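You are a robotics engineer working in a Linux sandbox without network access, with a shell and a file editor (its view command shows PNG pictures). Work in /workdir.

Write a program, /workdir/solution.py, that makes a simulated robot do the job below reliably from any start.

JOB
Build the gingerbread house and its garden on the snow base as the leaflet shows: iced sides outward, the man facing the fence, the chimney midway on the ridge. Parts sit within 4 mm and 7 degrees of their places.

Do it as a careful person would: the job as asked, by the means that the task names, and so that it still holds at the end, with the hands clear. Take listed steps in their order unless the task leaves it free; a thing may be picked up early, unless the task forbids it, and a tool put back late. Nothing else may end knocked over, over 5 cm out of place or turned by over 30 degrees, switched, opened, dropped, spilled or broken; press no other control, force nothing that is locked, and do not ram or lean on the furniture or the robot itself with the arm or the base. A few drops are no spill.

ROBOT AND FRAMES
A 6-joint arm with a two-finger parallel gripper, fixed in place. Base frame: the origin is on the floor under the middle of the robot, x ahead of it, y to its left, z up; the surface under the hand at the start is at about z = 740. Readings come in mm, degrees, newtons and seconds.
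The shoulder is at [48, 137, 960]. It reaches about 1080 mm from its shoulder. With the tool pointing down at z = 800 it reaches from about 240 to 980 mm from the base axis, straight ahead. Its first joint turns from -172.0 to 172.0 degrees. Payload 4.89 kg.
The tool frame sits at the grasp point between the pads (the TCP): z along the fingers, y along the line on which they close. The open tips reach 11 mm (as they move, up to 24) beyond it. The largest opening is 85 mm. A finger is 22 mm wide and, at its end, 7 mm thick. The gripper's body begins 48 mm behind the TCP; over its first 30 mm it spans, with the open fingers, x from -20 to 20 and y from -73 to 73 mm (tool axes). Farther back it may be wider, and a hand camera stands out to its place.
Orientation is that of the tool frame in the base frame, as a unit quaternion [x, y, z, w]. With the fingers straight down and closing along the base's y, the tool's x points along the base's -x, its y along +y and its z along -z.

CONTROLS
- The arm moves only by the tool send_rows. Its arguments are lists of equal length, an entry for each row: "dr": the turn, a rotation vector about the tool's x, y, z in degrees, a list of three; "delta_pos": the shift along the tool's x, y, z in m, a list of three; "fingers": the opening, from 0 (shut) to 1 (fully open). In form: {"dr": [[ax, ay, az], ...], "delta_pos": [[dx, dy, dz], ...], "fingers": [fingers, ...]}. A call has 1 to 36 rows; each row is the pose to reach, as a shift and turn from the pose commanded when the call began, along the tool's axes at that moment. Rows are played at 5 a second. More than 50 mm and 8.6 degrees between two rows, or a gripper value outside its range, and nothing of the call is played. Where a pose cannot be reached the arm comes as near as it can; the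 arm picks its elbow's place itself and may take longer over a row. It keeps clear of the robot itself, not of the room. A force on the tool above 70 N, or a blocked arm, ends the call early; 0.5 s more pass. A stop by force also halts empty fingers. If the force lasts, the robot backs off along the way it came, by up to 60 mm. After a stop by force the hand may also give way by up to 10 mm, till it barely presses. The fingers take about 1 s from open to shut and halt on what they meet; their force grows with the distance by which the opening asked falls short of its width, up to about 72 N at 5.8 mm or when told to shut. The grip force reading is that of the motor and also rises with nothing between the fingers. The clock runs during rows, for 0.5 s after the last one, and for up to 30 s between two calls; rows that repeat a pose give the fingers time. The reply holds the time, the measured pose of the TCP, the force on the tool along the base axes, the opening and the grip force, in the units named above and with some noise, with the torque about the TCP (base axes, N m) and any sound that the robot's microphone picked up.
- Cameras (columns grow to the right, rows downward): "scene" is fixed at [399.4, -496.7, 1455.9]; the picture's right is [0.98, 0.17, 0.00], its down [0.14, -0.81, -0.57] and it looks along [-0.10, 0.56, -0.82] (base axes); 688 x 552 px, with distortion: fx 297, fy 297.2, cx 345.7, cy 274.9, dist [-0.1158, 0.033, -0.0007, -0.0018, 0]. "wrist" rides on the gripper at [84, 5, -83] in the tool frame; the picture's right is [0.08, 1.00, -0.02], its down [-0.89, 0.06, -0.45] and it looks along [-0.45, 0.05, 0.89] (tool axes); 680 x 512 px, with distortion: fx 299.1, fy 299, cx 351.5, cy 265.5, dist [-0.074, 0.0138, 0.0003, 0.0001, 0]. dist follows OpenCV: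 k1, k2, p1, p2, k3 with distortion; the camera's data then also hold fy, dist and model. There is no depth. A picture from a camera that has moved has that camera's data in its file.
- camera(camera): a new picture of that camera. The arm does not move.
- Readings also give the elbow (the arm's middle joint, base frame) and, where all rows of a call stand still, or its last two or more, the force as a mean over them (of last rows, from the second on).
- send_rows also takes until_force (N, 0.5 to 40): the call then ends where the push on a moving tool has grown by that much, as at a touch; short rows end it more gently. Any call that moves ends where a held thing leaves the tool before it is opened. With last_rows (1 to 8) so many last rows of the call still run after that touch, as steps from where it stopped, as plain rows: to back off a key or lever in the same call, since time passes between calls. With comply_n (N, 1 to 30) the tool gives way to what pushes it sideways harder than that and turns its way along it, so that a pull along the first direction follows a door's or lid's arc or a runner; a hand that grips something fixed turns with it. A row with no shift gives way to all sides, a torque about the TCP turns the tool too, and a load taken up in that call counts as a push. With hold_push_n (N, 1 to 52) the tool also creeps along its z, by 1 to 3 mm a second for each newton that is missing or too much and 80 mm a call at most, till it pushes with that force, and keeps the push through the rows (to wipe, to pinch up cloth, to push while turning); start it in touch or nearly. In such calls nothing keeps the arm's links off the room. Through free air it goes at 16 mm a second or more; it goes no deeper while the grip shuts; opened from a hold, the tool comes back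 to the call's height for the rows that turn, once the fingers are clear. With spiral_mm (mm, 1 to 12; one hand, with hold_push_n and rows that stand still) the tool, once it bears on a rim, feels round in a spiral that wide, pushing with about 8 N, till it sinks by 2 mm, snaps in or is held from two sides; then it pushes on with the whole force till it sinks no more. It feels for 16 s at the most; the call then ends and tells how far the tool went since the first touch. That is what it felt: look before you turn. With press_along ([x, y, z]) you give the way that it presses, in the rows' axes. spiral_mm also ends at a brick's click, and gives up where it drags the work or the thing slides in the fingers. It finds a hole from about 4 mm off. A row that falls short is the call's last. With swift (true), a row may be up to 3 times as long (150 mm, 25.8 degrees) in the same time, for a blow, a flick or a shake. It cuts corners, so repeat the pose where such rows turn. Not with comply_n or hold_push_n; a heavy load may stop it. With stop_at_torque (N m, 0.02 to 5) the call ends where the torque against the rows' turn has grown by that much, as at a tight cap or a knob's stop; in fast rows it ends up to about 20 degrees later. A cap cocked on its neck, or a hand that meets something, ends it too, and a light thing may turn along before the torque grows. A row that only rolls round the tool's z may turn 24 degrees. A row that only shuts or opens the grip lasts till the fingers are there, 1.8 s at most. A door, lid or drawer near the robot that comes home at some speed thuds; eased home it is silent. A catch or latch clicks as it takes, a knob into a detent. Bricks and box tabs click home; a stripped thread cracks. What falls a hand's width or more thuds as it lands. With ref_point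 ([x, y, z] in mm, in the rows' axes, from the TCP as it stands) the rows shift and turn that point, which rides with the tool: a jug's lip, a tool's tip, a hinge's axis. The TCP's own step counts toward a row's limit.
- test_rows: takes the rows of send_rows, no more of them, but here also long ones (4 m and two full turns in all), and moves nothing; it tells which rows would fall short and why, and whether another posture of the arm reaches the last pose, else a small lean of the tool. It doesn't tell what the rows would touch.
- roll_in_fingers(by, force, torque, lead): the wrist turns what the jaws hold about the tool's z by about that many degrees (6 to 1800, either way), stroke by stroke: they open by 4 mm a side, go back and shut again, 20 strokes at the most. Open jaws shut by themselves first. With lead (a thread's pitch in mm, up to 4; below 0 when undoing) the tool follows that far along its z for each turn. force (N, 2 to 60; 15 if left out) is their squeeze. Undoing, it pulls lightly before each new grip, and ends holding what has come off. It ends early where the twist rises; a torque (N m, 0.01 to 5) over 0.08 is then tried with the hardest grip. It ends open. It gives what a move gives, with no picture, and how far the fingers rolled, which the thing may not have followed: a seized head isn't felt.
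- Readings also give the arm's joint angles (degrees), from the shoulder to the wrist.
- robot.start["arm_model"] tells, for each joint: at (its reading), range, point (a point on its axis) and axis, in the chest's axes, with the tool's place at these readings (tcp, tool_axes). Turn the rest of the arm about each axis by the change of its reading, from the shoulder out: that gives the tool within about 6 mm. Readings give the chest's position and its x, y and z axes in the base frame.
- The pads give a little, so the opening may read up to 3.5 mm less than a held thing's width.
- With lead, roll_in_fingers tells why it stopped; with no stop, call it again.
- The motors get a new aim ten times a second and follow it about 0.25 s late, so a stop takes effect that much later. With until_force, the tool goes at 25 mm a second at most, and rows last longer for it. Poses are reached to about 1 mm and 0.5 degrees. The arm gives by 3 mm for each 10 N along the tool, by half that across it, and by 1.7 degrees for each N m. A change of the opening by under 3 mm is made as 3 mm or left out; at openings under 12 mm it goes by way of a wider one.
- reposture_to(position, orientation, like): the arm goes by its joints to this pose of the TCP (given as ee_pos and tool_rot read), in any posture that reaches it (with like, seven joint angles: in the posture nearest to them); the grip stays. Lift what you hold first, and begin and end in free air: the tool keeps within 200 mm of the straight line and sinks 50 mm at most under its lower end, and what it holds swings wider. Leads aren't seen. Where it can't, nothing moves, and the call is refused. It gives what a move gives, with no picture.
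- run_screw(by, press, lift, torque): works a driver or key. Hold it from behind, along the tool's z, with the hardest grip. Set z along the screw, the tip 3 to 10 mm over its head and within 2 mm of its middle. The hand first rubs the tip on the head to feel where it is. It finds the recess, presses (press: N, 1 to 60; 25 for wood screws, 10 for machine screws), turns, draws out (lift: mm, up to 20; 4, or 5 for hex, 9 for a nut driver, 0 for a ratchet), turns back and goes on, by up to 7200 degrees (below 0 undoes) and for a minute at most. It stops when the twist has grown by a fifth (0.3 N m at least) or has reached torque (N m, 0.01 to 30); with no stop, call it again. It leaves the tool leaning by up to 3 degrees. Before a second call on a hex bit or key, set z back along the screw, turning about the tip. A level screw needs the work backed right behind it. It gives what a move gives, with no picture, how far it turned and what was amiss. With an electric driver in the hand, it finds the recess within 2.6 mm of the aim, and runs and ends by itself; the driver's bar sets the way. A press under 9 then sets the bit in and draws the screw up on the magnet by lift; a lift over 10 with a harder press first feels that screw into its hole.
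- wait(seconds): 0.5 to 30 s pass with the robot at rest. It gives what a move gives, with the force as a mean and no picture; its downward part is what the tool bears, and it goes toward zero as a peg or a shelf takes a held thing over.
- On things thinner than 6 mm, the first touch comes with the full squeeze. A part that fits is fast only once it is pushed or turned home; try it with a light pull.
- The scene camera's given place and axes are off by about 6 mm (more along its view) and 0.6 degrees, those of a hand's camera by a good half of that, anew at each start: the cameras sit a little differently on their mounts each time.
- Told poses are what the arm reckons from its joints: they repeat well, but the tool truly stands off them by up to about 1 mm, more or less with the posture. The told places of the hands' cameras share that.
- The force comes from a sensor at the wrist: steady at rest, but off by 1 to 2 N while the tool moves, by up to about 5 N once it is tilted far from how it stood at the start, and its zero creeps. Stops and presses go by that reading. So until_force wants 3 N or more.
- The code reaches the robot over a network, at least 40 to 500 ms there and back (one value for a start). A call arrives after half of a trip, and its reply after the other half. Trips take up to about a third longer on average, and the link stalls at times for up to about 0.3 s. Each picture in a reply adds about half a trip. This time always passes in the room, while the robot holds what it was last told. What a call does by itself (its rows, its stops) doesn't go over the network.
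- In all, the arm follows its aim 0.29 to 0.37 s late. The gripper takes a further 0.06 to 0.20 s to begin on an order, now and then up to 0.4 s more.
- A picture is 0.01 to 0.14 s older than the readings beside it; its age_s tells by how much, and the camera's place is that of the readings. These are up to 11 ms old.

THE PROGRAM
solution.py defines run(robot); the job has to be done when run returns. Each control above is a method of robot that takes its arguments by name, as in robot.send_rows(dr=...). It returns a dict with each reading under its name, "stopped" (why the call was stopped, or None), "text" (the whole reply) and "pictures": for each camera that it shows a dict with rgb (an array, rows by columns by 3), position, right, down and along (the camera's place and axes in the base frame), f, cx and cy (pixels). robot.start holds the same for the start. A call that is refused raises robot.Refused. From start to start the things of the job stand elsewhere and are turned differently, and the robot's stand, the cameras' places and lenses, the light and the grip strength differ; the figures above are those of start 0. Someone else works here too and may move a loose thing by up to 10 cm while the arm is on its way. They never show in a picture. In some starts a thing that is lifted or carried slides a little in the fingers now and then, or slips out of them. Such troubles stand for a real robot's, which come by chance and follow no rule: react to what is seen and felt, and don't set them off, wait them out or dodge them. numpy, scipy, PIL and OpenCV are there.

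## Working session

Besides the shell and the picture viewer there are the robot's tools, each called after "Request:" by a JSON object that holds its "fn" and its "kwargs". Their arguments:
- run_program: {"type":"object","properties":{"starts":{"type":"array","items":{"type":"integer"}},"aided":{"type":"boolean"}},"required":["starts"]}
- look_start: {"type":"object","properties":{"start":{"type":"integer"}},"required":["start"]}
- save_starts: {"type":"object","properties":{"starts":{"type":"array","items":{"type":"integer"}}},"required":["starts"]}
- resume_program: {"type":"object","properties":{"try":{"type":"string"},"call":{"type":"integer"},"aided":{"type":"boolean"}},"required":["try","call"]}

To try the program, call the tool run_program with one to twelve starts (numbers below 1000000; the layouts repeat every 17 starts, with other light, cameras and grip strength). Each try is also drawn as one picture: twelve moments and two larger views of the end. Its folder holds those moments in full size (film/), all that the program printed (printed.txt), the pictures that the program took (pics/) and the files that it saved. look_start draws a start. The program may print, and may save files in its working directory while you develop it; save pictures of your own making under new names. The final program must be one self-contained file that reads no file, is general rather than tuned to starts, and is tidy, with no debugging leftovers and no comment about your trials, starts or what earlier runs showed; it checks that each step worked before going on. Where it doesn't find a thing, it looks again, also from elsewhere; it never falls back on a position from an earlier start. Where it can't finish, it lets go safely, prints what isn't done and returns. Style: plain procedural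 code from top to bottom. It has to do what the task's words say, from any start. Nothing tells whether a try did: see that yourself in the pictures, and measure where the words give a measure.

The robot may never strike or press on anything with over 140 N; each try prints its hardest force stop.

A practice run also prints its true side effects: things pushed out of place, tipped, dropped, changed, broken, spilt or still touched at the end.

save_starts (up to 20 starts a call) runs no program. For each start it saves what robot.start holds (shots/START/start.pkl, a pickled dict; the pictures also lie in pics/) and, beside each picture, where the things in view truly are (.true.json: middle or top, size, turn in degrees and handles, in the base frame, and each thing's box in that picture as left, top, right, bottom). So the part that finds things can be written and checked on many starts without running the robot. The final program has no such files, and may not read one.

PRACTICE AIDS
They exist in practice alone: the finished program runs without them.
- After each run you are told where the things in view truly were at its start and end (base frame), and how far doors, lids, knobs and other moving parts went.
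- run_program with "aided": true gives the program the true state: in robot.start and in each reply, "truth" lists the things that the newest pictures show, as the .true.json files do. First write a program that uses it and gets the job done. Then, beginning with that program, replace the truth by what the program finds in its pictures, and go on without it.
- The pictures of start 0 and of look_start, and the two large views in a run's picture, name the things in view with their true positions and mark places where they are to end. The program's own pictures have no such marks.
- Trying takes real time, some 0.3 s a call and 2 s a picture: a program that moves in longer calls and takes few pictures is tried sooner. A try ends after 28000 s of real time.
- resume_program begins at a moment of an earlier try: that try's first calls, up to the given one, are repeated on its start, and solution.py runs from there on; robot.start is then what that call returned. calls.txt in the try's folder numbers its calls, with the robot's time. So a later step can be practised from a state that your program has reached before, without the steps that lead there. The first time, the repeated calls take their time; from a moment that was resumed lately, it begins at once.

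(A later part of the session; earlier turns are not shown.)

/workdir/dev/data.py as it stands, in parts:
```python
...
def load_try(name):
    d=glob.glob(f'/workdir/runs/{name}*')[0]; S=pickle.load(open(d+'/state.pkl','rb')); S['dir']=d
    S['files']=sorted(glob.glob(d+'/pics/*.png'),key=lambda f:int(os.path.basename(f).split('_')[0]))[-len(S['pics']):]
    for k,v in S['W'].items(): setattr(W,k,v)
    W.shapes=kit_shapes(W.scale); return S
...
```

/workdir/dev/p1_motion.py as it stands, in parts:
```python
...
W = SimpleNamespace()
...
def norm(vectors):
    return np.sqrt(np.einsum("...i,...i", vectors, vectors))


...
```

```bash
cd /workdir && cat dev/p9_job.py dev/hooks.py dev/data.py dev/build.sh dev/xbuild.py
```

```text
# ---------------------------------------------------------------- finding things again

SEEN = 0.25


def carry(things, move):
    for thing in things:
        thing.pose = move @ thing.pose


def check_place(group, pictures, radius, yaws=(0,), spread=ON_TABLE):
    """Fit things anew near where they are thought to be. True if they are seen there."""
    score, move = best_fit(group, pictures, radius, yaws, spread)
    note("check", group[0].kind, score, six(inv(group[0].pose) @ move @ group[0].pose))  # DEV
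    if score > SEEN:
        carry(W.built if group[0] is W.base else group, move)
    return score > SEEN


def relocate(group):
    """Find a rack or the base again, with what stands in it, after it has been moved."""
    if not check_place(group, look_at(middle_of(group[0]), 350, 3), 120, range(-40, 41, 4)):
        raise Trouble(f"the {group[0].kind} is gone")


def rack_group(part):
    """The rack that a part stands in, followed by all that stands in it; or nothing."""
    for rack in W.things:
        group = [thing for thing in W.things if rack.kind in RACKED and thing.kind in FLAT
                 and distance_to(rack, [thing.pose[:3, 3]])[0] < 0]
        if len(without(group, [part])) < len(group):
            return [rack, *group]
    return []


def seek(part):
    """Look for a part that is not where it was, first round there and then all over the table."""
    W.things = without(W.things, [part])
    known = list(W.things)
    pictures = look_at(np.r_[middle_of(part)[:2], W.table], 330, 4)
    note("SEEK", part.kind, six(part.pose), truth_gap(part))  # DEV
    W.things += find(part.kind, pictures) or []
    for found in without(W.things, known):
        note("FOUND", found.kind, six(found.pose), truth_gap(found))  # DEV
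        return found
    raise Trouble(f"the {part.kind} is lost")


# ---------------------------------------------------------------- taking a part

def backed_off(tool, part, opening):
    """The pose behind a grip at which the fingers are clear of the part."""
    for back in range(30, 111, 10):
        pose = tool @ shift(z=-back)
        if clearance(pose, opening, [part]) > 14:
            break
    return pose


def roomiest_opening(tool, width):
    """The opening that keeps the fingers farthest both from the part and from its neighbours."""
    openings = np.minimum(width + np.array([SLACK, 12, 18]), OPEN)
    return max(openings, key=lambda opening: clearance(tool, opening, W.things) + opening / 100)


def closings(kind, width):
    """Pairs of openings to try on a part, the gentlest first: one to close with and one to hold with.

    The jaws squeeze fully, which crushes a biscuit, when they go under about 4.3 mm; and they
    shut by 3 mm more, which dents a sweet, when they barely touch and are asked for 1 mm less.
    """
    if is_round(kind):
        first, step = (0.8, 0.25) if kind == "pop" else (0.55, 0.17)
        return [(width - short,) * 2 for short in np.arange(first, 4.1, step)]
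    if width > 10:
        return [(width - 3,) * 2]
    thin = [(min(4.85, hold), hold) for hold in np.linspace(5.5, 4.5, 16)]
    return [(1.6 + width / 2,) * 2] * 2 * int(width > 6.6) + thin


def close_on(kind, width):
    """Close the fingers, by tries and only as hard as needed. True if they hold the part."""
    grasp = W.aim
    enough = 1.2 if kind == "pop" else 0.9 if is_round(kind) else 2.4
    for count, (closing, holding) in enumerate(closings(kind, width)):
        W.opening = min(OPEN, max(12, width + 3) + count * 0.37 % 1.5)
        follow([grasp @ shift(z=-1)] * 2)
        W.opening = holding
        follow([grasp] * 4, closing)
        note("closing", width - holding, W.width, W.squeeze)  # DEV
        if W.squeeze >= enough:
            return width - 6 < W.width < width + 3
    return False


def pick(plan):
    part = plan.part
    on_part = inv(part.pose) @ plan.start @ plan.grip
    opening = roomiest_opening(part.pose @ on_part, plan.width)
    ready = backed_off(part.pose @ on_part, part, opening)
    pictures = pictures_from([arm_coords(ready @ shift(-10, 40, -25))], opening)
    set_fingers(opening)
    travel(ready)
    pictures.append(take_picture())
    group = rack_group(part)
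    if group and not check_place(group, pictures, 12):
        relocate(group)
        raise Trouble(f"the {group[0].kind} has been moved")
    upright = part.pose[2, 2] > 0.999
    if not check_place([part], pictures, 4 if group else 12, spread=ON_TABLE if upright else ANYHOW):
        W.missed = part
        raise Trouble(f"the {part.kind} is not where it was")
    note("before", truth_gap(part))  # DEV
    grasp = part.pose @ on_part
    ready = backed_off(grasp, part, opening)
    if glide(ready @ shift(z=8)) and glide(grasp, until_force=6):
        if close_on(part.kind, plan.width):
            note("gripped", plan.width, W.width, W.squeeze, six(inv(grasp) @ W.tool))  # DEV
            W.held, W.grip, W.held_width = part, plan.grip @ inv(grasp) @ W.tool, W.width
            if glide(shift(z=18) @ grasp, until_force=20) and glide(shift(z=32) @ grasp):
                return
            raise Trouble(f"the {part.kind} did not come up")
    note("blocked", W.force, W.width, six(inv(grasp) @ W.tool))  # DEV
    set_fingers(opening)
    glide(ready)
    raise Trouble(f"the fingers did not get hold of the {part.kind}")


def still_held():
    return W.squeeze > 0.6 and W.width > 0.65 * W.held_width


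def check_grip(picture):
    if not still_held():
        raise Trouble(f"the {W.held.kind} slipped out")
    move, share = refine([W.held], [picture], (3, 0.3, 3, 0.3, 3, 0.3), W.things, W.tool @ shift(z=10))
    note("in hand", share, six(shift(z=-10) @ inv(W.tool) @ move @ W.tool @ shift(z=10)), W.width, truth_gap(W.held))  # DEV


# ---------------------------------------------------------------- setting a part in

def engagement(kind):
    """How far a part goes from its first touch till it is home."""
    return {"roof": 14, "upper tree": 55}.get(kind, 12) * W.scale


def last_slide(kind):
    """How much of its way a part may slide by itself, where the fingertips can't follow."""
    return 4.0 if "gumdrop" in kind else 7.0 if kind == "upper tree" else 0.0


def let_go():
    """Open the fingers and draw them back from the held part."""
    part, W.held = W.held, None
    part.pose = W.tool @ inv(W.grip)
    set_fingers(roomiest_opening(W.aim, W.held_width))
    glide(backed_off(W.aim, part, W.opening))


HOVER = 24.0


def touch_down(place):
    """Lower the held part toward a place till it meets something. Returns how far short it is."""
    gentle = is_round(W.held.kind) or W.held.kind == "chimney"
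    glide(place @ shift(z=-6) @ W.grip, 3, until_force=3.5 if gentle else 9)
    if not still_held():
        raise Trouble(f"the {W.held.kind} slipped out")
    note("left", six(inv(place) @ W.tool @ inv(W.grip)), W.force)  # DEV
    return (inv(place) @ W.tool @ inv(W.grip))[2, 3]


def feel_slide(place, short):
    """Touch the base beside a place, to tell how far the held part has slid down in the fingers."""
    rim = shift(z=engagement(W.held.kind))
    beside = max((place @ shift(y=side) @ rim for side in (-6, 6)),
                 key=lambda pose: room_at(pose @ shift(z=10) @ W.grip))
    way = [pose @ shift(z=short + 5) @ W.grip for pose in (place @ rim, beside)]
    follow([way[0], way[0], way[1]])
    slide = touch_down(beside)
    note("SLID", slide)  # DEV
    follow([way[1], way[1], way[0]])
    W.grip = shift(z=max(slide, 0)) @ W.grip


def push_home(place):
    """Lower the held part into its place by touch. True if it went all the way."""
    kind = W.held.kind
    allowed = {"chimney": 20, "upper tree": 30, "roof": 6}.get(kind, 2.5 + last_slide(kind))
    short = touch_down(place)
    if short > allowed and kind not in ("chimney", "upper tree", "roof"):
        feel_slide(place, short)
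        short = touch_down(place)
    if short > allowed and (kind in FLAT or kind == "roof"):
        follow([W.aim] * 5, hold_push_n=9, spiral_mm=4, press_along=(-place[:3, 2] @ W.aim[:3, :3]).tolist())
        short = (inv(place) @ W.tool @ inv(W.grip))[2, 3]
        note("SPIRAL", short)  # DEV
    return short <= allowed and still_held()


def set_in(on_base):
    """Carry the held part to a place, given in the base's frame, and set it in."""
    above = on_base @ shift(z=engagement(W.held.kind) + HOVER)
    for _ in range(3):
        asides = [W.base.pose @ above @ shift(x, y, 6) @ W.grip
                  for x, y in ((0, 0), (4, 0), (-4, 0), (0, 4), (0, -4))]
        travel(max(asides, key=lambda pose: min(4, room_at(pose))))
        picture = take_picture()
        check_grip(picture)
        if not check_place([W.base], [picture], 4, spread=(2, 2, 0.2, 0, 0, 0.5)):
            relocate([W.base])
            continue
        glide(W.base.pose @ above @ W.grip)
        if push_home(W.base.pose @ on_base):
            return
        glide(W.base.pose @ above @ W.grip)
    raise Trouble(f"the {W.held.kind} did not go into its place")


def set_down(pose):
    """Stand or lay the held part on the table and let go of it."""
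    travel(shift(z=HOVER) @ pose @ W.grip)
    check_grip(take_picture())
    glide(shift(z=-4) @ pose @ W.grip, 3, until_force=4)
    W.grip = inv(pose) @ W.tool
    let_go()


def is_home(part, place):
    """Look at a part from two sides. True if it is seen in its place."""
    pictures = [take_picture(), *pictures_from([arm_coords(W.aim @ shift(-10, 50, -25))], W.opening)]
    part.pose = place
    seen = check_place([part], pictures, 2, spread=(2, 2, 1, 2, 2, 2))
    distance = norm(middle_of(part) - apply(place, part.middle))
    note("placed", part.kind, seen, distance, truth_gap(new_thing(part.kind, place)))  # DEV
    return seen and distance < 3.5 and gap(part.pose, place)[1] < 6


# ---------------------------------------------------------------- the job

def park(part):
    """Move a part to a free spot where it can be gripped better. False if it can't be gripped."""
    for places in parking_places(part):
        plan = plan_move([part], places)
        if plan:
            note("== PARK", part.kind, plan.cost, arm_coords(plan.start @ plan.grip)[3:], arm_coords(plan.end @ plan.grip)[3:])  # DEV
            pick(plan)
            set_down(plan.end)
            return True
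    return False


def clear_the_way(steps):
    """Move aside a loose part that the steps before its own would box in. True if there is none."""
    for index, (kind, _) in enumerate(steps):
        earlier = [new_thing(other, W.base.pose @ place) for other, place in steps[:index]]
        for part in W.things:
            if part.kind == kind and distance_to(W.base, [middle_of(part)])[0] < 90 and not rack_group(part):
                things, choices = without(W.things, [part]) + earlier, stances(kind, [part.pose])
                if all(best_stance(choices, grip, width, things, 10 - firmness)[0] is None
                       for firmness, grip, width in grips_for(kind, W.scale)) and park(part):
                    return False
    return True


def move_one(kind, on_base):
    """Bring a part to its place, or to where it can be gripped better. True once it is in."""
    if W.missed:
        part, W.missed = W.missed, None
        seek(part)
    spares = [thing for thing in without(W.things, W.built) if thing.kind == kind]
    if not spares:
        return False
    plan = plan_move(spares, [W.base.pose @ on_base @ shift(z=last_slide(kind))])
    if not plan:
        if not any(map(park, spares)):
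            raise Trouble(f"there is no way to grip the {kind}")
        return False
    note("==", kind, plan.cost, apply(plan.grip, [0, 0, 24.5]) / W.scale, arm_coords(plan.start @ plan.grip)[3:], arm_coords(plan.end @ plan.grip)[3:])  # DEV
    on_base_as_held = inv(W.base.pose) @ plan.end @ shift(z=-last_slide(kind))
    pick(plan)
    set_in(on_base_as_held)
    let_go()
    if not is_home(plan.part, W.base.pose @ on_base):
        note("TROUBLE not seen home")  # DEV
    plan.part.pose = W.base.pose @ on_base
    W.built.append(plan.part)
    return True


def free_the_hand():
    """After a trouble, put down what is still held, or note that it has slipped out."""
    if W.held and still_held():
        for places in parking_places(W.held):
            pose, _ = best_stance(stances(W.held.kind, places), W.grip, W.held_width, surroundings())
            if pose is not None:
                return set_down(pose)
    elif W.held:
        W.held.pose = W.tool @ inv(W.grip)
        W.missed, W.held = W.held, None


def persist(step, *details):
    """Work at a step till it is done, through troubles. False if it does not come off."""
    for _ in range(5):
        try:
            free_the_hand()
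            if not W.held and step(*details):
                return True
        except Trouble as trouble:
            print(f"Trying again, as {trouble}.")
            note("TROUBLE", trouble)  # DEV
    return False


def run(robot):
    W.robot, W.opening, W.held, W.missed = robot, OPEN, None, None
    W.table, W.mount_error, W.white = 740.0, np.eye(4), np.array([215.0, 208.0, 195.0])
    W.things, W.built, W.clouds, W.track, W.clutter = [], [], [], [], np.zeros(GRID.shape[:2])
    take_reading(robot.start)
    track_aim(W.tool)
    W.mount = inv(W.tool) @ take_picture().told
    find_all(["wall rack", "figure rack", "roof", "roof", "chimney", "pop", "pop",
              "red gumdrop", "yellow gumdrop", "purple gumdrop"], find_base())
    W.spots = [thing.pose[:2, 3] for thing in W.things if thing.kind != "leaflet"]
    note("found", W.scale, six(W.base.pose), six(W.mount_error), len(W.spots))  # DEV
    for rack in [thing for thing in W.things if thing.kind in RACKED]:
        study_rack(rack)
    persist(clear_the_way, leaflet_steps())
    for kind, on_base in leaflet_steps():
        if not persist(move_one, kind, on_base):
            W.missed = None
            note("FAILED", kind)  # DEV
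            if W.held:
                return
    look_at(W.base.pose[:3, 3], 330, 4)
    note("end")  # DEV


# ---- dev hooks
import pickle as _pk, time as _time, traceback as _tb
np.set_printoptions(precision=1, suppress=True, linewidth=200)
_LOG = []; _PICS = []; _STATES = []; _CALLS = []
def _fmt(a):
    if isinstance(a, (float, np.floating)): return '%.2f' % a
    if isinstance(a, (list, tuple)): return '(' + ' '.join(map(_fmt, a)) + ')'
    if isinstance(a, np.ndarray): return '[' + ' '.join('%.1f' % x for x in a.ravel()) + ']'
    return str(a)
def six(p): return np.r_[p[:3, 3], rotvec(p)]
def truth_gap(thing):
    T = [t for t in (_PICS[-1]['truth'] or [] if _PICS else []) if thing.kind.split()[-1] in t['name'] and thing.kind.split()[0] in t['name']]
    if not T: return 'T?'
    m = middle_of(thing); t = min(T, key=lambda t: norm(t['centre'] - m))
    return 'T' + _fmt((t['centre'] - m) @ thing.pose[:3, :3]) + '/%.0f' % (t['tilt'] - np.degrees(np.arccos(min(1, thing.pose[2, 2]))))
def note(*a):
    s = 'c%d p%d t%.0f ' % (getattr(W, 'calls', 0), len(_PICS), getattr(W, 't', 0)) + ' '.join(map(_fmt, a))
    if not hasattr(W, 'calls'):
        if getattr(W, 'verbose', 0): print(s)
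        return
    _LOG.append(s)
    _STATES.append(dict(text=s, pics=len(_PICS), tool=W.tool, grip=getattr(W, 'grip', None), things=[(t.kind, t.pose, t is W.held, any(t is b for b in W.built)) for t in W.things]))
class _Spy:
    def __init__(s, r): s.r = r; s.start = r.start; s.Refused = r.Refused; W.calls = 0
    def __getattr__(s, k):
        def f(**kw):
            W.calls += 1; r = getattr(s.r, k)(**kw); W.t = r.get('t', getattr(W, 't', 0))
            if k == 'camera':
                p = dict(r['pictures'][kw['camera']]); p.pop('rgb')
                _PICS.append(dict(pic=p, cam=kw['camera'], tool=W.tool, width=W.width, truth=r.get('truth'), call=W.calls))
            else:
                _CALLS.append((W.calls, {q: v for q, v in kw.items() if q not in ('dr', 'delta_pos', 'fingers')}, {q: v for q, v in r.items() if q not in ('pictures', 'truth', 'text')}))
                ex = {q: r[q] for q in r if q not in s.start and q not in ('mean force', 'truth') and not q.startswith(('joints allow', 'stopped in', 'stops so'))}
                if ex or (r['stopped'] and 'as was asked' not in r['stopped']): note('REPLY', (r['stopped'] or '')[:70], str(ex)[:150], np.array(r['wrist_force']))
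            return r
        return f
_run = run
def run(robot):
    t0 = _time.time(); c0 = _time.process_time()
    try: _run(_Spy(robot))
    except Exception: note('CRASH', _tb.format_exc()); print(_tb.format_exc()[-600:])
    finally:
        open('log.txt', 'w').write('\n'.join(_LOG) + '\n')
        keep = {k: getattr(W, k, None) for k in ('mount', 'mount_error', 'scale', 'table', 'white', 'clutter', 'heights', 'spots')}
        _pk.dump(dict(pics=_PICS, states=_STATES, calls=_CALLS, W=keep, leaflets=[t.shape for t in W.things if t.kind == 'leaflet']), open('state.pkl', 'wb'))
        print('real %.0f cpu %.0f troubles %d' % (_time.time() - t0, _time.process_time() - c0, sum('TROUBLE' in l for l in _LOG)))
import pickle,glob,numpy as np,cv2,sys
sys.path.insert(0,'/workdir'); sys.path.insert(0,'/workdir/dev')
from mont import mont
def surveys(sel=None,name='s*[yo]'):
    for f in sorted(glob.glob(f'/workdir/runs/*/{name}.pkl')):
        n=int(f.split('start')[1].split('/')[0])
        if sel and n not in sel: continue
        yield n,pickle.load(open(f,'rb'))
from prog import *
def pics_of(d,tag=None):
    return [as_picture(v['pic'],new_thing('hand',v['tool'],hand_shape(85)[:-1])) for v in d['views'] if tag in (None,v['tag'])]
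def overlay(p,things,others=(),zoom=1,crop=None,col=(0,255,0)):
    im=cv2.resize(np.clip(p.rgb,0,255).astype(np.uint8)[:,:,::-1],None,fx=zoom,fy=zoom,interpolation=cv2.INTER_CUBIC)
    P,A,w=visible_edges(p,things,others); uv=(project(p,P)+.5)*zoom-.5
    for (u,v),ww in zip(uv,w): cv2.circle(im,(int(round(u)),int(round(v))),0 if zoom<2 else 1,col if ww>.26 else (255,200,0),-1)
    if crop:
        c=(uv.min(0)+uv.max(0))/2 if len(uv) else np.array([340,256])*zoom
        im=cv2.getRectSubPix(im,(crop,crop),(float(int(c[0])+.5),float(int(c[1])+.5)))
    return im
NAMES={'snow base':'base','roof panel':'roof','lower tree half':'lower tree','upper tree half':'upper tree','biscuit fence':'fence','cake pop':'pop','gingerbread man':'man'}
def true_things(truth,table,s):
    out=[]
    for t in truth:
        k=NAMES.get(t['name'],t['name'])
        if k not in W.shapes: continue
        if k=='pop':
            pose=shift(*t['centre'])@turn(z=t['yaw'])@turn(x=t['tilt'])@shift(z=-33*s)
        else: pose=shift(*t['centre'][:2],table+(0 if k in('base','roof') else 4*s))@turn(z=t['yaw'])
        out.append(new_thing(k,pose))
    return out
CAL=pickle.load(open('/workdir/tmp/cal.pkl','rb'))
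def setup(n):
    b,s,me=CAL[n]; W.mount_error=me; W.scale=s; W.table=b[2,3]; W.shapes=kit_shapes(s); W.base=new_thing('base',b)
def world(n):
    setup(n); T,W.clutter=pickle.load(open(f'/workdir/tmp/world{n}.pkl','rb')); W.things=[new_thing(*t) for t in T]; W.base=W.things[0]; W.held=None
np.set_printoptions(precision=2,suppress=True,linewidth=200)
import json,os
def load_try(name):
    d=glob.glob(f'/workdir/runs/{name}*')[0]; S=pickle.load(open(d+'/state.pkl','rb')); S['dir']=d
    S['files']=sorted(glob.glob(d+'/pics/*.png'),key=lambda f:int(os.path.basename(f).split('_')[0]))[-len(S['pics']):]
    for k,v in S['W'].items(): setattr(W,k,v)
    W.shapes=kit_shapes(W.scale); return S
def load_state(S,i):
    st=S['states'][i]; L=list(S['leaflets'])
    W.things=[new_thing(k,p,L.pop(0) if k=='leaflet' else None) for k,p,h,b in st['things']]
    W.held=next((t for t,x in zip(W.things,st['things']) if x[2]),None); W.built=[t for t,x in zip(W.things,st['things']) if x[3]]; W.base=W.things[0]; W.tool=W.aim=st['tool']; W.grip=st['grip']
    return st
def pic(S,n):
    "picture pN of the log (1-based)"
    m=S['pics'][n-1]; d=dict(m['pic'],rgb=cv2.imread(S['files'][n-1])[:,:,::-1])
    return as_picture(d,new_thing('hand',m['tool'],hand_shape(round(m['width']))[:-1]) if m['cam']=='wrist' else None)
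def states(S,word): return [i for i,s in enumerate(S['states']) if word in s['text']]
#!/bin/bash
# dev build keeps '# DEV' lines and appends dev/hooks.py; "final" strips them
cd /workdir && cat dev/p[0-9]*.py dev/hooks.py > dev/prog.py
if [ "$1" = final ]; then cat dev/p[0-9]*.py | grep -v '# DEV$' > solution.py; else cat dev/prog.py "$@" > solution.py; fi
# xbuild.py TRY CALL extra.py : solution.py = prog + restore() of the state logged at/before CALL + extra
from data import *
import base64,zlib,subprocess
S=load_try(sys.argv[1]); call=int(sys.argv[2])
st=[s for s in S['states'] if int(s['text'].split()[0][1:])<=call][-1]; print(st['text'][:100])
blob=base64.b64encode(zlib.compress(pickle.dumps((S['W'],st,S['leaflets'])))).decode()
open('/workdir/tmp/restore.py','w').write(f'''
def restore(robot):
    import base64,zlib
    w,st,L=_pk.loads(zlib.decompress(base64.b64decode("{blob}")))
    for k,v in w.items(): setattr(W,k,v)
    W.shapes=kit_shapes(W.scale); W.robot=robot; W.track=[]; W.clouds=[]; W.missed=None; W.lost=[]
    W.things=[new_thing(k,p,L.pop(0) if k=='leaflet' else None) for k,p,h,b in st['things']]
    W.held=next((t for t,x in zip(W.things,st['things']) if x[2]),None); W.built=[t for t,x in zip(W.things,st['things']) if x[3]]; W.base=W.things[0]; W.grip=st['grip']
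    take_reading(robot.start); track_aim(W.tool); W.opening=min(85,W.width)
''')
subprocess.run(['/workdir/dev/build.sh','tmp/restore.py','dev/'+sys.argv[3]])
```

View /workdir/start0/pics/000_scene.png

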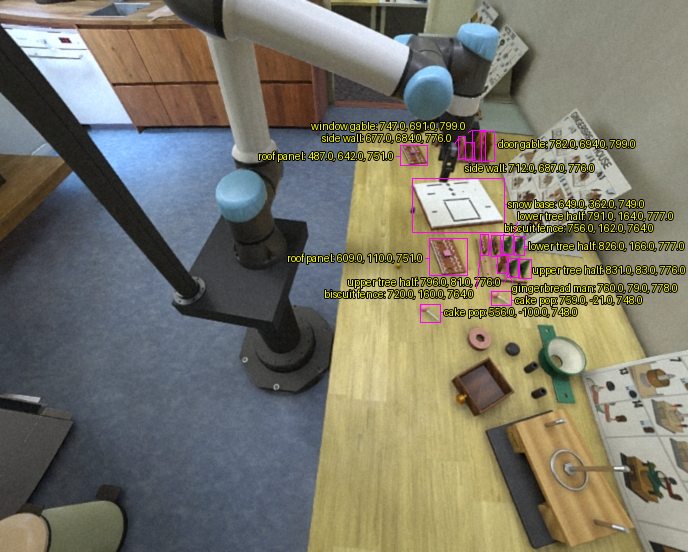

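```bash
cd /workdir && cat dev/odd.py dev/crop.py dev/t25.py dev/mont.py | head -90; ls runs/018_start215 runs/018_start215/film; ls runs/018_start215/pics | wc -l; tail -3 runs/018_start215/log.txt; tail -5 runs/018_start215/printed.txt; ls runs/018_start216; tail -5 runs/018_start216/printed.txt; tail -3 runs/018_start216/calls.txt | cut -c1-200
```

```text
import sys,re,glob
# prints only the unusual lines of logs
for pat in sys.argv[1:]:
  for d in sorted(glob.glob(f'/workdir/runs/{pat}*')):
    print('#####',d.split('/')[-1]); head=None; last=''
    for l in open(d+'/log.txt'):
        l=l.rstrip(); odd=False
        if l==last: continue
        last=l
        if ' == ' in l:
            head=l; odd='PARK' in l
        m=re.search(r'T\[(\S+) (\S+) (\S+)\]/(\S+)',l)
        if m:
            v=[abs(float(x)) for x in m.groups()]; odd|=max(v[:3])>2.6 or v[3]>2
        if re.search('TROUBLE|FAILED|CRASH|FOUND|closer|Error|SLID',l): odd=True
        if 'REPLY' in l and 'sank and bears' not in l: odd=True
        m=re.search(r'check [a-z ]+ (\d\.\d\d)',l)
        if m and float(m.group(1))<0.28: odd=True
        if 'placed' in l and 'False' in l: odd=True
        if odd:
            if head and head!=l: print(head[:110])
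            head=None; print('   ',l[:190])
# crop.py TRY "(n,..)" [x0 x1 y0 y1 zoom cols]
from data import *
S=load_try(sys.argv[1]); a=[float(v) for v in sys.argv[3:]] or [0,680,0,512,0.7,4]; x0,x1,y0,y1=map(int,a[:4]); ims=[]
for n in eval(sys.argv[2]):
    im=cv2.resize(cv2.imread(S['files'][n-1])[y0:y1,x0:x1],None,fx=a[4],fy=a[4],interpolation=cv2.INTER_CUBIC if a[4]>1 else cv2.INTER_AREA); cv2.putText(im,str(n),(5,20),0,.6,(0,0,255),2); ims.append(im)
mont(ims,min(int(a[5]),len(ims)),'/workdir/tmp/a.png')
# overlays of the pop at 'before' (2 pics) and 'in hand' states
from data import *
ims=[]
for name,ps in eval(sys.argv[1]):
    S=load_try(name)
    for n in ps:
        i=[i for i,s in enumerate(S['states']) if s['pics']==n and ('before' in s['text'] or 'in hand' in s['text'])][0]; st=load_state(S,i)
        part=W.held or min((t for t in W.things if t.kind=='pop'),key=lambda t:norm(middle_of(t)-W.tool[:3,3]))
        for k in ((n,) if W.held else (n-1,n)):
            im=overlay(pic(S,k),[part],zoom=2,crop=330); cv2.putText(im,name[-3:]+' %d'%k,(5,20),0,.6,(0,0,255),2); ims.append(im)
mont(ims,6,'/workdir/tmp/a.png')
import sys,pickle,cv2,numpy as np
def mont(ims,cols,out,scale=1):
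    h=max(i.shape[0] for i in ims); w=max(i.shape[1] for i in ims)
    ims=[cv2.copyMakeBorder(np.ascontiguousarray(i),0,h-i.shape[0],0,w-i.shape[1],cv2.BORDER_CONSTANT) for i in ims]
    while len(ims)%cols: ims.append(ims[0]*0)
    m=np.vstack([np.hstack(ims[i:i+cols]) for i in range(0,len(ims),cols)])
    if scale!=1: m=cv2.resize(m,None,fx=scale,fy=scale,interpolation=cv2.INTER_AREA if scale<1 else cv2.INTER_CUBIC)
    cv2.imwrite(out,m)
if __name__=='__main__':
    cols=int(sys.argv[1]); sc=float(sys.argv[2]); ims=[]
    for f in sys.argv[3:]:
        im=pickle.load(open(f,'rb'))['pic']['rgb'][:,:,::-1].copy() if f.endswith('pkl') else cv2.imread(f)
        cv2.putText(im,f.split('/')[-1],(5,25),0,0.8,(0,0,255),2); ims.append(im)
    mont(ims,cols,'tmp/a.png',sc)
runs/018_start215:
calls.txt
film
film.png
log.txt
pics
printed.txt
solution.py
state.pkl

runs/018_start215/film:
00_0s.png
01_20s.png
02_58s.png
03_115s.png
04_165s.png
05_215s.png
06_303s.png
07_377s.png
08_466s.png
09_611s.png
10_866s.png
11_1008s.png
300
c528 p144 t995 check fence 0.29 [-1.2 2.4 0.4 1.0 -0.1 -0.4]
c528 p144 t995 placed fence True 2.40 T[-1.0 0.8 -0.6]/0
c537 p148 t1008 end
Trying again, as the pop did not go into its place.
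real 1364 cpu 147 troubles 3
calls.txt
film
film.png
pics
printed.txt
solution.py
54 79.3 s camera
55 83.4 s send_rows
56 83.5 s camera
```

```bash
cd /workdir/dev && cat > t26.py <<'E'
from data import *
for name,c in (('018_start221',247),('018_start223',265)):
    S=load_try(name)
    for k,kw,r in S['calls']:
        if c-3<=k<=c+1: print(k,kw,r['stopped'],r['ee_pos'],r['tool_rot'],r['wrist_force'],r['ft_torque'],r['joint angles'],r['grip_width'])
    print([s['text'][:150] for s in S['states'] if c-14<=int(s['text'].split()[0][1:])<=c+1])
E
OMP_NUM_THREADS=1 python3 t26.py; grep -h evidence ../runs/018_start22[15]/log.txt; grep -h evidence ../runs/018_start21*/log.txt | grep wall
```

```text
244 {} None [790.5, 164.1, 796.8] [0.728, -0.686, -0.001, 0.0] [0.2, -0.4, 0.8] [0.05, 0.02, 0.01] [2.3, 46.5, 0.0, 76.4, 122.8, 89.9, -91.1] 3.6
245 {'until_force': 20} None [790.8, 164.0, 814.8] [0.728, -0.686, -0.002, 0.001] [0.2, 0.2, 0.2] [-0.03, 0.03, 0.0] [2.3, 45.2, 0.0, 75.8, 120.9, 89.9, -91.1] 3.6
246 {} None [790.5, 164.0, 829.0] [0.728, -0.686, -0.001, 0.0] [-0.3, -0.6, 0.6] [0.09, -0.05, 0.0] [2.3, 44.2, 0.0, 75.3, 119.4, 89.9, -91.1] 3.6
247 {} None [570.0, 289.2, 853.2] [-0.159, 0.987, 0.0, 0.007] [-3.0, 0.4, 29.8] [0.02, 0.0, 0.03] [16.4, 23.8, 0.0, 106.9, 131.4, 90.1, -1.9] 3.6
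248 {} None [581.5, 97.2, 805.5] [-0.092, 0.996, -0.003, -0.004] [-0.2, -0.1, 0.8] [0.01, -0.02, 0.01] [-3.9, 23.1, 0.0, 117.5, 140.1, 90.5, -14.5] 3.6
['c236 p81 t471 check lower tree 0.28 [0.1 0.6 -0.5 1.3 0.2 0.4]', 'c236 p81 t471 placed lower tree True 0.54 T[0.5 -0.3 -1.3]/0', 'c236 p81 t471 == lower tree 1.58 [0.0 0.0 30.9] [-0.3 -0.0 -90.9] [0.0 0.0 -1.8]', 'c241 p83 t478 check figure rack 0.50 [-0.6 0.1 0.5 0.2 0.1 -0.0]', 'c241 p83 t478 check lower tree 0.53 [0.7 -0.0 -0.2 0.0 -0.0 0.1]', 'c241 p83 t478 before T[0.0 0.4 -0.2]/-0', 'c244 p83 t484 gripped 5.56 3.60 20.40 [-0.1 0.1 0.2 0.0 -0.1 -0.0]', 'c247 p83 t491 TROUBLE the arm was stopped on its way', 'c248 p83 t495 TROUBLE the arm was stopped on its way']
262 {} None [728.8, 141.8, 806.1] [0.674, 0.739, -0.003, 0.001] [0.1, -0.2, 0.1] [0.01, 0.01, 0.03] [0.8, 38.5, 0.0, 90.0, 128.4, 90.3, 85.5] 4.3
263 {'until_force': 20} None [728.6, 141.9, 823.3] [0.674, 0.739, -0.003, 0.001] [-0.4, 0.1, -0.6] [-0.02, -0.06, 0.0] [0.8, 37.1, 0.0, 89.5, 126.4, 90.3, 85.5] 4.0
264 {} None [728.3, 141.6, 837.2] [0.674, 0.739, -0.003, 0.001] [-0.4, 0.2, -0.9] [-0.03, -0.06, -0.01] [0.8, 35.9, 0.0, 89.0, 124.8, 90.3, 85.5] 4.0
265 {} None [671.7, 268.5, 861.3] [0.82, -0.573, -0.003, -0.002] [-3.6, 2.8, 19.0] [0.04, 0.14, 0.01] [12.0, 32.4, 0.0, 91.0, 123.3, 89.6, -98.1] 4.0
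266 {} None [458.2, 609.1, 817.2] [-0.474, 0.88, -0.002, -0.001] [0.4, 0.1, 0.1] [-0.03, 0.06, 0.03] [46.3, 42.6, 0.0, 80.4, 122.7, 90.1, -10.3] 4.0
['c254 p80 t559 check lower tree 0.01 [2.8 -0.5 0.0 -1.3 -0.7 0.5]', 'c254 p80 t559 placed lower tree False 0.00 T[-195.6 -10.1 -41.9]/90', 'c254 p80 t559 TROUBLE not seen home', 'c254 p80 t559 == lower tree 1.69 [0.0 0.0 36.2] [-0.3 -0.3 85.4] [-0.0 -0.1 -98.0]', 'c259 p82 t567 check figure rack 0.47 [-0.3 0.1 -0.1 -0.0 0.1 -0.0]', 'c259 p82 t567 check lower tree 0.48 [-0.0 0.0 -0.3 0.1 0.0 0.1]', 'c259 p82 t567 before T[-0.1 0.1 1.0]/-0', 'c262 p82 t574 gripped 6.31 4.30 49.30 [-0.2 0.8 -0.4 -0.1 -0.1 0.1]', 'c265 p82 t584 TROUBLE the arm was stopped on its way', 'c266 p82 t591 TROUBLE the arm was stopped on its way']
c60 p31 t127 evidence wall rack [-2.8 -1.8 -0.5 0.3 0.0] [-0.3 -0.5 -0.1 -0.4 0.1 0.3]
c64 p33 t140 evidence wall rack [3.0 2.4 2.0 0.4 -2.2] [-0.1 -0.1 -0.0 -0.0 0.0 -0.0]
c70 p35 t159 evidence wall rack [3.0 2.3 2.0 0.7 -1.7] [0.1 0.1 0.1 0.1 0.1 0.1]
c75 p37 t174 evidence figure rack [-3.0] [-0.1 -0.3 0.4 -0.3 -0.1 -0.1]
c60 p31 t137 evidence wall rack [-3.0 -1.6 -2.1 0.5 -2.0] [0.6 -0.3 -0.0 -0.3 -0.0 0.3]
c64 p33 t151 evidence wall rack [3.0 2.2 2.7 0.4 -2.0] [-0.5 -0.1 0.1 -0.0 0.2 -0.0]
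c70 p35 t173 evidence wall rack [3.0 2.2 2.8 0.5 -0.8] [0.1 0.2 -0.0 0.1 0.0 0.1]
c75 p37 t189 evidence figure rack [-3.0] [-0.1 -0.2 0.3 -0.1 -0.4 0.0]
c72 p37 t146 evidence wall rack [-3.0 -1.0 -2.7 -0.9 4.0] [-0.2 -0.3 -0.6 -0.3 -0.1 0.3]
c76 p39 t158 evidence wall rack [3.0 1.0 2.7 1.6 4.0] [-0.1 -0.1 -0.0 -0.0 0.0 -0.0]
c80 p41 t170 evidence wall rack [3.0 1.0 2.7 1.5 4.0] [0.1 0.2 -0.1 0.1 -0.0 -0.0]
c111 p55 t247 evidence wall rack [-2.7 -1.0 -2.5 -1.7 -4.0] [-0.0 -0.2 -0.2 -0.2 0.0 0.2]
c115 p57 t260 evidence wall rack [3.0 1.0 2.6 1.7 -4.0] [-0.0 0.1 -0.0 0.1 -0.0 0.0]
c119 p59 t273 evidence wall rack [3.0 1.7 2.6 1.6 -4.0] [-0.1 0.1 -0.0 0.1 0.0 -0.0]
c153 p77 t349 evidence wall rack [-2.7 -1.4 -1.7 0.1 -1.8] [0.3 -0.5 -0.1 -0.3 0.1 0.3]
c157 p79 t362 evidence wall rack [3.0 1.9 2.7 0.2 -2.1] [-0.1 -0.0 -0.1 -0.0 -0.0 -0.1]
c162 p81 t377 evidence wall rack [3.0 1.9 2.7 -0.0 -2.0] [-0.2 0.1 -0.1 0.1 0.1 0.1]
```

```bash
cd /workdir/dev && grep -A8 '^c248 ' ../runs/018_start221/log.txt | cut -c1-150; grep -A6 '^c266 ' ../runs/018_start223/log.txt | cut -c1-150; OMP_NUM_THREADS=1 python3 crop.py 018_start221 "(79,83,84,85)" 0 680 0 512 0.7 2
```

```text
c248 p83 t495 TROUBLE the arm was stopped on its way
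c250 p84 t498 in hand 0.24 [0.0 0.1 -0.9 0.0 -0.3 0.0] 3.60 T[0.1 0.3 -11.6]/-0
c253 p84 t504 == lower tree 1.58 [0.0 0.0 30.9] [-0.0 0.0 -14.6] [0.0 0.0 -1.8]
c258 p86 t509 check lower tree 0.22 [-0.3 0.6 -0.1 0.0 -0.0 -2.6]
c258 p86 t509 TROUBLE the lower tree is not where it was
c267 p90 t522 SEEK lower tree [583.9 97.1 741.1 -0.0 0.0 -169.5] T[-0.9 1.3 -0.4]/-0
c267 p90 t522 find lower tree (0.13 0.09 0.09) [914.8 -163.5 743.9]
c273 p93 t538 closer (0.02 0.02)
c273 p93 t538 TROUBLE the lower tree is lost
c266 p82 t591 TROUBLE the arm was stopped on its way
c268 p83 t594 in hand 0.47 [0.1 0.2 -0.5 0.0 0.9 0.1] 4.00 T[-0.2 1.4 1.9]/-0
c271 p83 t601 == lower tree 1.69 [0.0 0.0 36.2] [0.0 0.0 -10.6] [-0.0 -0.1 -98.0]
c276 p85 t607 check lower tree 0.07 [9.5 4.6 -0.1 0.0 -0.0 1.2]
c276 p85 t607 TROUBLE the lower tree is not where it was
c285 p89 t621 SEEK lower tree [458.0 609.4 740.7 -0.0 0.0 56.9] T[-0.0 -29.9 -35.6]/90
c285 p89 t621 find lower tree (0.41 0.40 0) [497.9 694.5 743.2]
```

View /workdir/tmp/a.png

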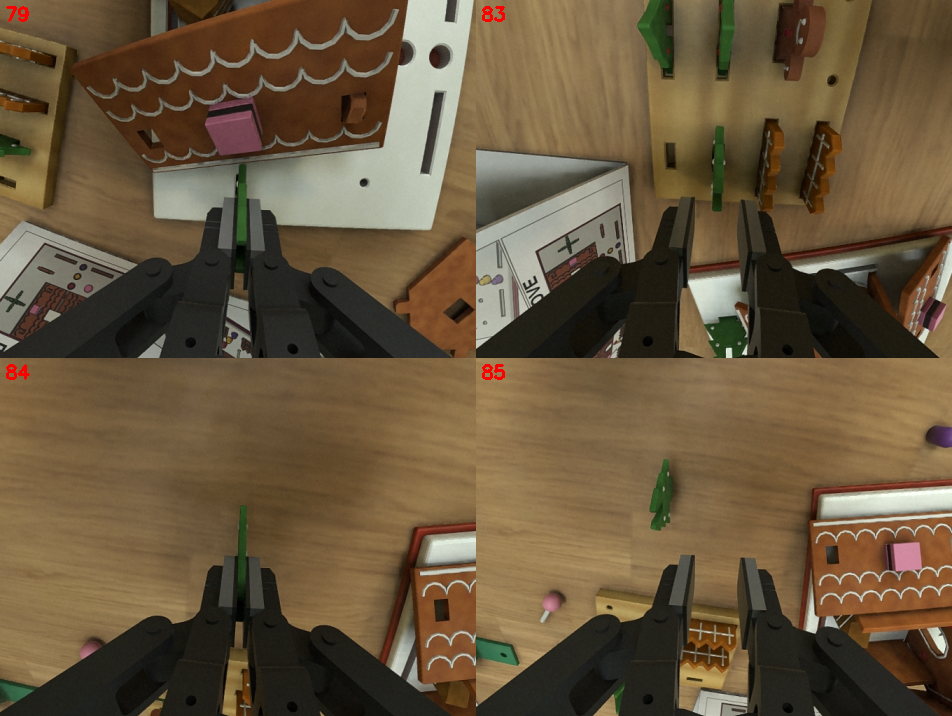

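```bash
cd /workdir/dev
cat > t27.py <<'E'
from data import *
for d in sorted(sum([glob.glob(f'/workdir/runs/{p}*/state.pkl') for p in sys.argv[1:]],[])):
    name=d.split('/')[-2]; S=load_try(name); out=[]
    for k,kw,r in S['calls']:
        if r['stopped'] and 'left the tool' in r['stopped']:
            st=[s for s in S['states'] if int(s['text'].split()[0][1:])<=k]
            g=[s for s in st if 'gripped' in s['text']][-1]; h=[s for s in st if ' == ' in s['text']][-1]
            kind=' '.join(w for w in h['text'].split()[4:7] if w.isalpha() and w!='PARK')
            nxt=[p for p in S['pics'] if p['call']>k][:5]; T=[]
            for p in nxt:
                T+=[t for t in p['truth'] or [] if kind.split()[-1] in t['name'] and kind.split()[0] in t['name']]
            t=min(T,key=lambda t:norm(np.array(t['centre'])[:2]-r['ee_pos'][:2])) if T else None
            print(name[-3:],kind,'c',k,'calls after grip',k-int(g['text'].split()[0][1:]),'dt %.0f'%(r['t']-float(g['text'].split()[2][1:])),'moved',np.round(np.array(r['ee_pos'])-g['tool'][:3,3]),'->',t and (np.round(np.array(t['centre'])-[*r['ee_pos'][:2],W.table]),t['tilt']))
    sl=[s['text'].split('T[')[-1] for s in S['states'] if 'in hand' in s['text'] and 'T[' in s['text'] and max(abs(float(x)) for x in s['text'].split('T[')[-1].replace(']/',' ').split())>3.5]
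    print(name[-3:],'slides',sl)
E
OMP_NUM_THREADS=1 python3 t27.py 015 018
```

```text
213 pop c 382 calls after grip 0 dt -0 moved [0. 0. 0.] -> (array([ 13., -25.,  38.]), 82)
213 pop c 403 calls after grip 0 dt -0 moved [0. 0. 0.] -> (array([-22.,  -1.,  39.]), 82)
213 pop c 426 calls after grip 0 dt -0 moved [0. 0. 0.] -> (array([-10., -32.,  38.]), 82)
213 slides []
214 slides ['0.4 -0.4 -15.5]/1', '1.1 -0.2 -15.9]/0', '1.4 0.0 -14.0]/-0', '0.1 -0.1 -3.7]/-0', '0.6 0.3 -9.1]/-0', '1.6 0.7 -8.7]/-0', '1.9 0.5 -8.9]/-0', '1.7 0.4 -8.8]/-0', '-2.3 -0.2 -8.4]/-0', '-1.3 -0.2 -7.6]/1', '-1.9 -0.5 -13.5]/1']
215 slides ['0.5 -0.8 3.8]/3', '0.8 -0.4 5.1]/5', '2.8 0.3 5.8]/7']
218 slides ['2.2 0.1 3.6]/1', '3.0 0.1 7.6]/2']
219 upper tree c 349 calls after grip 1 dt 2 moved [-0.  0. 18.] -> (array([-1., -1., 41.]), 0)
219 red gumdrop c 432 calls after grip 20 dt 52 moved [417.  74.   0.] -> None
219 slides ['0.8 0.3 -18.3]/-0']
220 red gumdrop c 428 calls after grip 20 dt 42 moved [161.  73.  -0.] -> None
220 red gumdrop c 527 calls after grip 19 dt 39 moved [-26.  -9.  -7.] -> None
220 pop c 675 calls after grip 64 dt 103 moved [-12.  22.  -1.] -> (array([-106., -199.,    8.]), 81)
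220 pop c 704 calls after grip 28 dt 48 moved [-122. -224.    4.] -> (array([16., 27.,  7.]), 83)
220 slides ['0.1 0.0 6.9]/-0', '-0.1 0.5 7.4]/1', '0.9 0.1 7.1]/1', '2.4 -0.2 25.1]/1', '3.1 -0.1 24.7]/1', '2.0 -0.1 24.8]/0', '1.7 -0.1 9.1]/3', '0.9 -0.2 32.5]/2', '0.4 0.2 33.4]/1', '0.0 0.3 33.5]/-2', '-3.3 1.1 -0.1]/6']
221 window gable c 87 calls after grip 3 dt 4 moved [  -8. -199.   58.] -> (array([62., 93., 10.]), 93)
221 red gumdrop c 367 calls after grip 20 dt 55 moved [375. -58.   0.] -> None
221 pop c 466 calls after grip 20 dt 36 moved [133. 385.  70.] -> (array([ 26., -30.,  23.]), 81)
221 pop c 486 calls after grip 40 dt 70 moved [  -5. -138.    2.] -> (array([91., 23., 30.]), 77)
221 pop c 533 calls after grip 43 dt 82 moved [68. 43. -1.] -> (array([ 90., 443.,  23.]), 80)
221 pop c 536 calls after grip 46 dt 87 moved [68. 43. -1.] -> (array([ 90., 443.,  23.]), 80)
221 slides ['0.1 0.3 -11.6]/-0', '-0.1 0.9 -0.1]/10', '-0.4 -0.2 1.2]/10', '-0.6 -0.7 0.9]/11', '-0.1 -1.0 3.5]/-11', '-3.7 0.2 1.3]/-0', '-4.0 -0.8 2.3]/2', '-1.1 2.0 0.7]/6', '-1.3 2.5 2.1]/7', '-1.1 2.3 3.2]/-5', '0.2 -0.6 -0.9]/4', '-1.4 0.2 -0.2]/6', '-1.1 1.1 2.0]/7']
222 roof c 203 calls after grip 2 dt 3 moved [ 0.  1. 32.] -> (array([ 1., -6.,  9.]), 0)
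222 pop c 433 calls after grip 26 dt 44 moved [  33. -105.   -8.] -> (array([398., 125.,   6.]), 81)
222 pop c 460 calls after grip 23 dt 43 moved [401. 139.   1.] -> (array([-271., -113.,   16.]), 60)
222 pop c 482 calls after grip 1 dt 2 moved [ 0.  0. 14.] -> (array([35., 20., 16.]), 60)
222 slides []
223 pop c 462 calls after grip 20 dt 36 moved [ 25. 148.   0.] -> (array([ -9., -35.,   6.]), 82)
223 pop c 597 calls after grip 52 dt 94 moved [-0. -1.  0.] -> (array([ 27., -24.,   6.]), 83)
223 slides ['-0.3 0.1 37.8]/-0', '6.5 0.8 1.2]/20', '6.9 0.5 2.1]/22', '7.6 0.4 3.5]/24', '6.9 -0.2 4.0]/-26', '3.7 -1.0 2.3]/1', '4.6 -0.5 3.1]/3', '4.7 -1.0 3.1]/4']
224 purple gumdrop c 311 calls after grip 20 dt 48 moved [ -42. -223.  -39.] -> None
224 red gumdrop c 362 calls after grip 20 dt 56 moved [-173.  238.   -1.] -> None
224 slides []
225 yellow gumdrop c 347 calls after grip 21 dt 58 moved [  -2. -118.   -1.] -> None
225 pop c 401 calls after grip 26 dt 48 moved [-112.  277.   -7.] -> (array([153., 233.,  84.]), 2)
225 pop c 431 calls after grip 26 dt 51 moved [ 365. -221.    1.] -> (array([-9., 28., 14.]), 100)
225 pop c 434 calls after grip 29 dt 56 moved [ 365. -221.    1.] -> (array([-9., 28., 14.]), 100)
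225 slides []
226 purple gumdrop c 300 calls after grip 23 dt 53 moved [-320.  -80.  -48.] -> None
226 yellow gumdrop c 324 calls after grip 20 dt 52 moved [194. -83.  -1.] -> None
226 yellow gumdrop c 333 calls after grip 29 dt 66 moved [194. -83.  -1.] -> None
226 red gumdrop c 359 calls after grip 25 dt 60 moved [-184.  519.    0.] -> None
226 red gumdrop c 362 calls after grip 28 dt 65 moved [-184.  519.    0.] -> None
226 red gumdrop c 379 calls after grip 45 dt 107 moved [-185.  527.    0.] -> None
226 slides []
```

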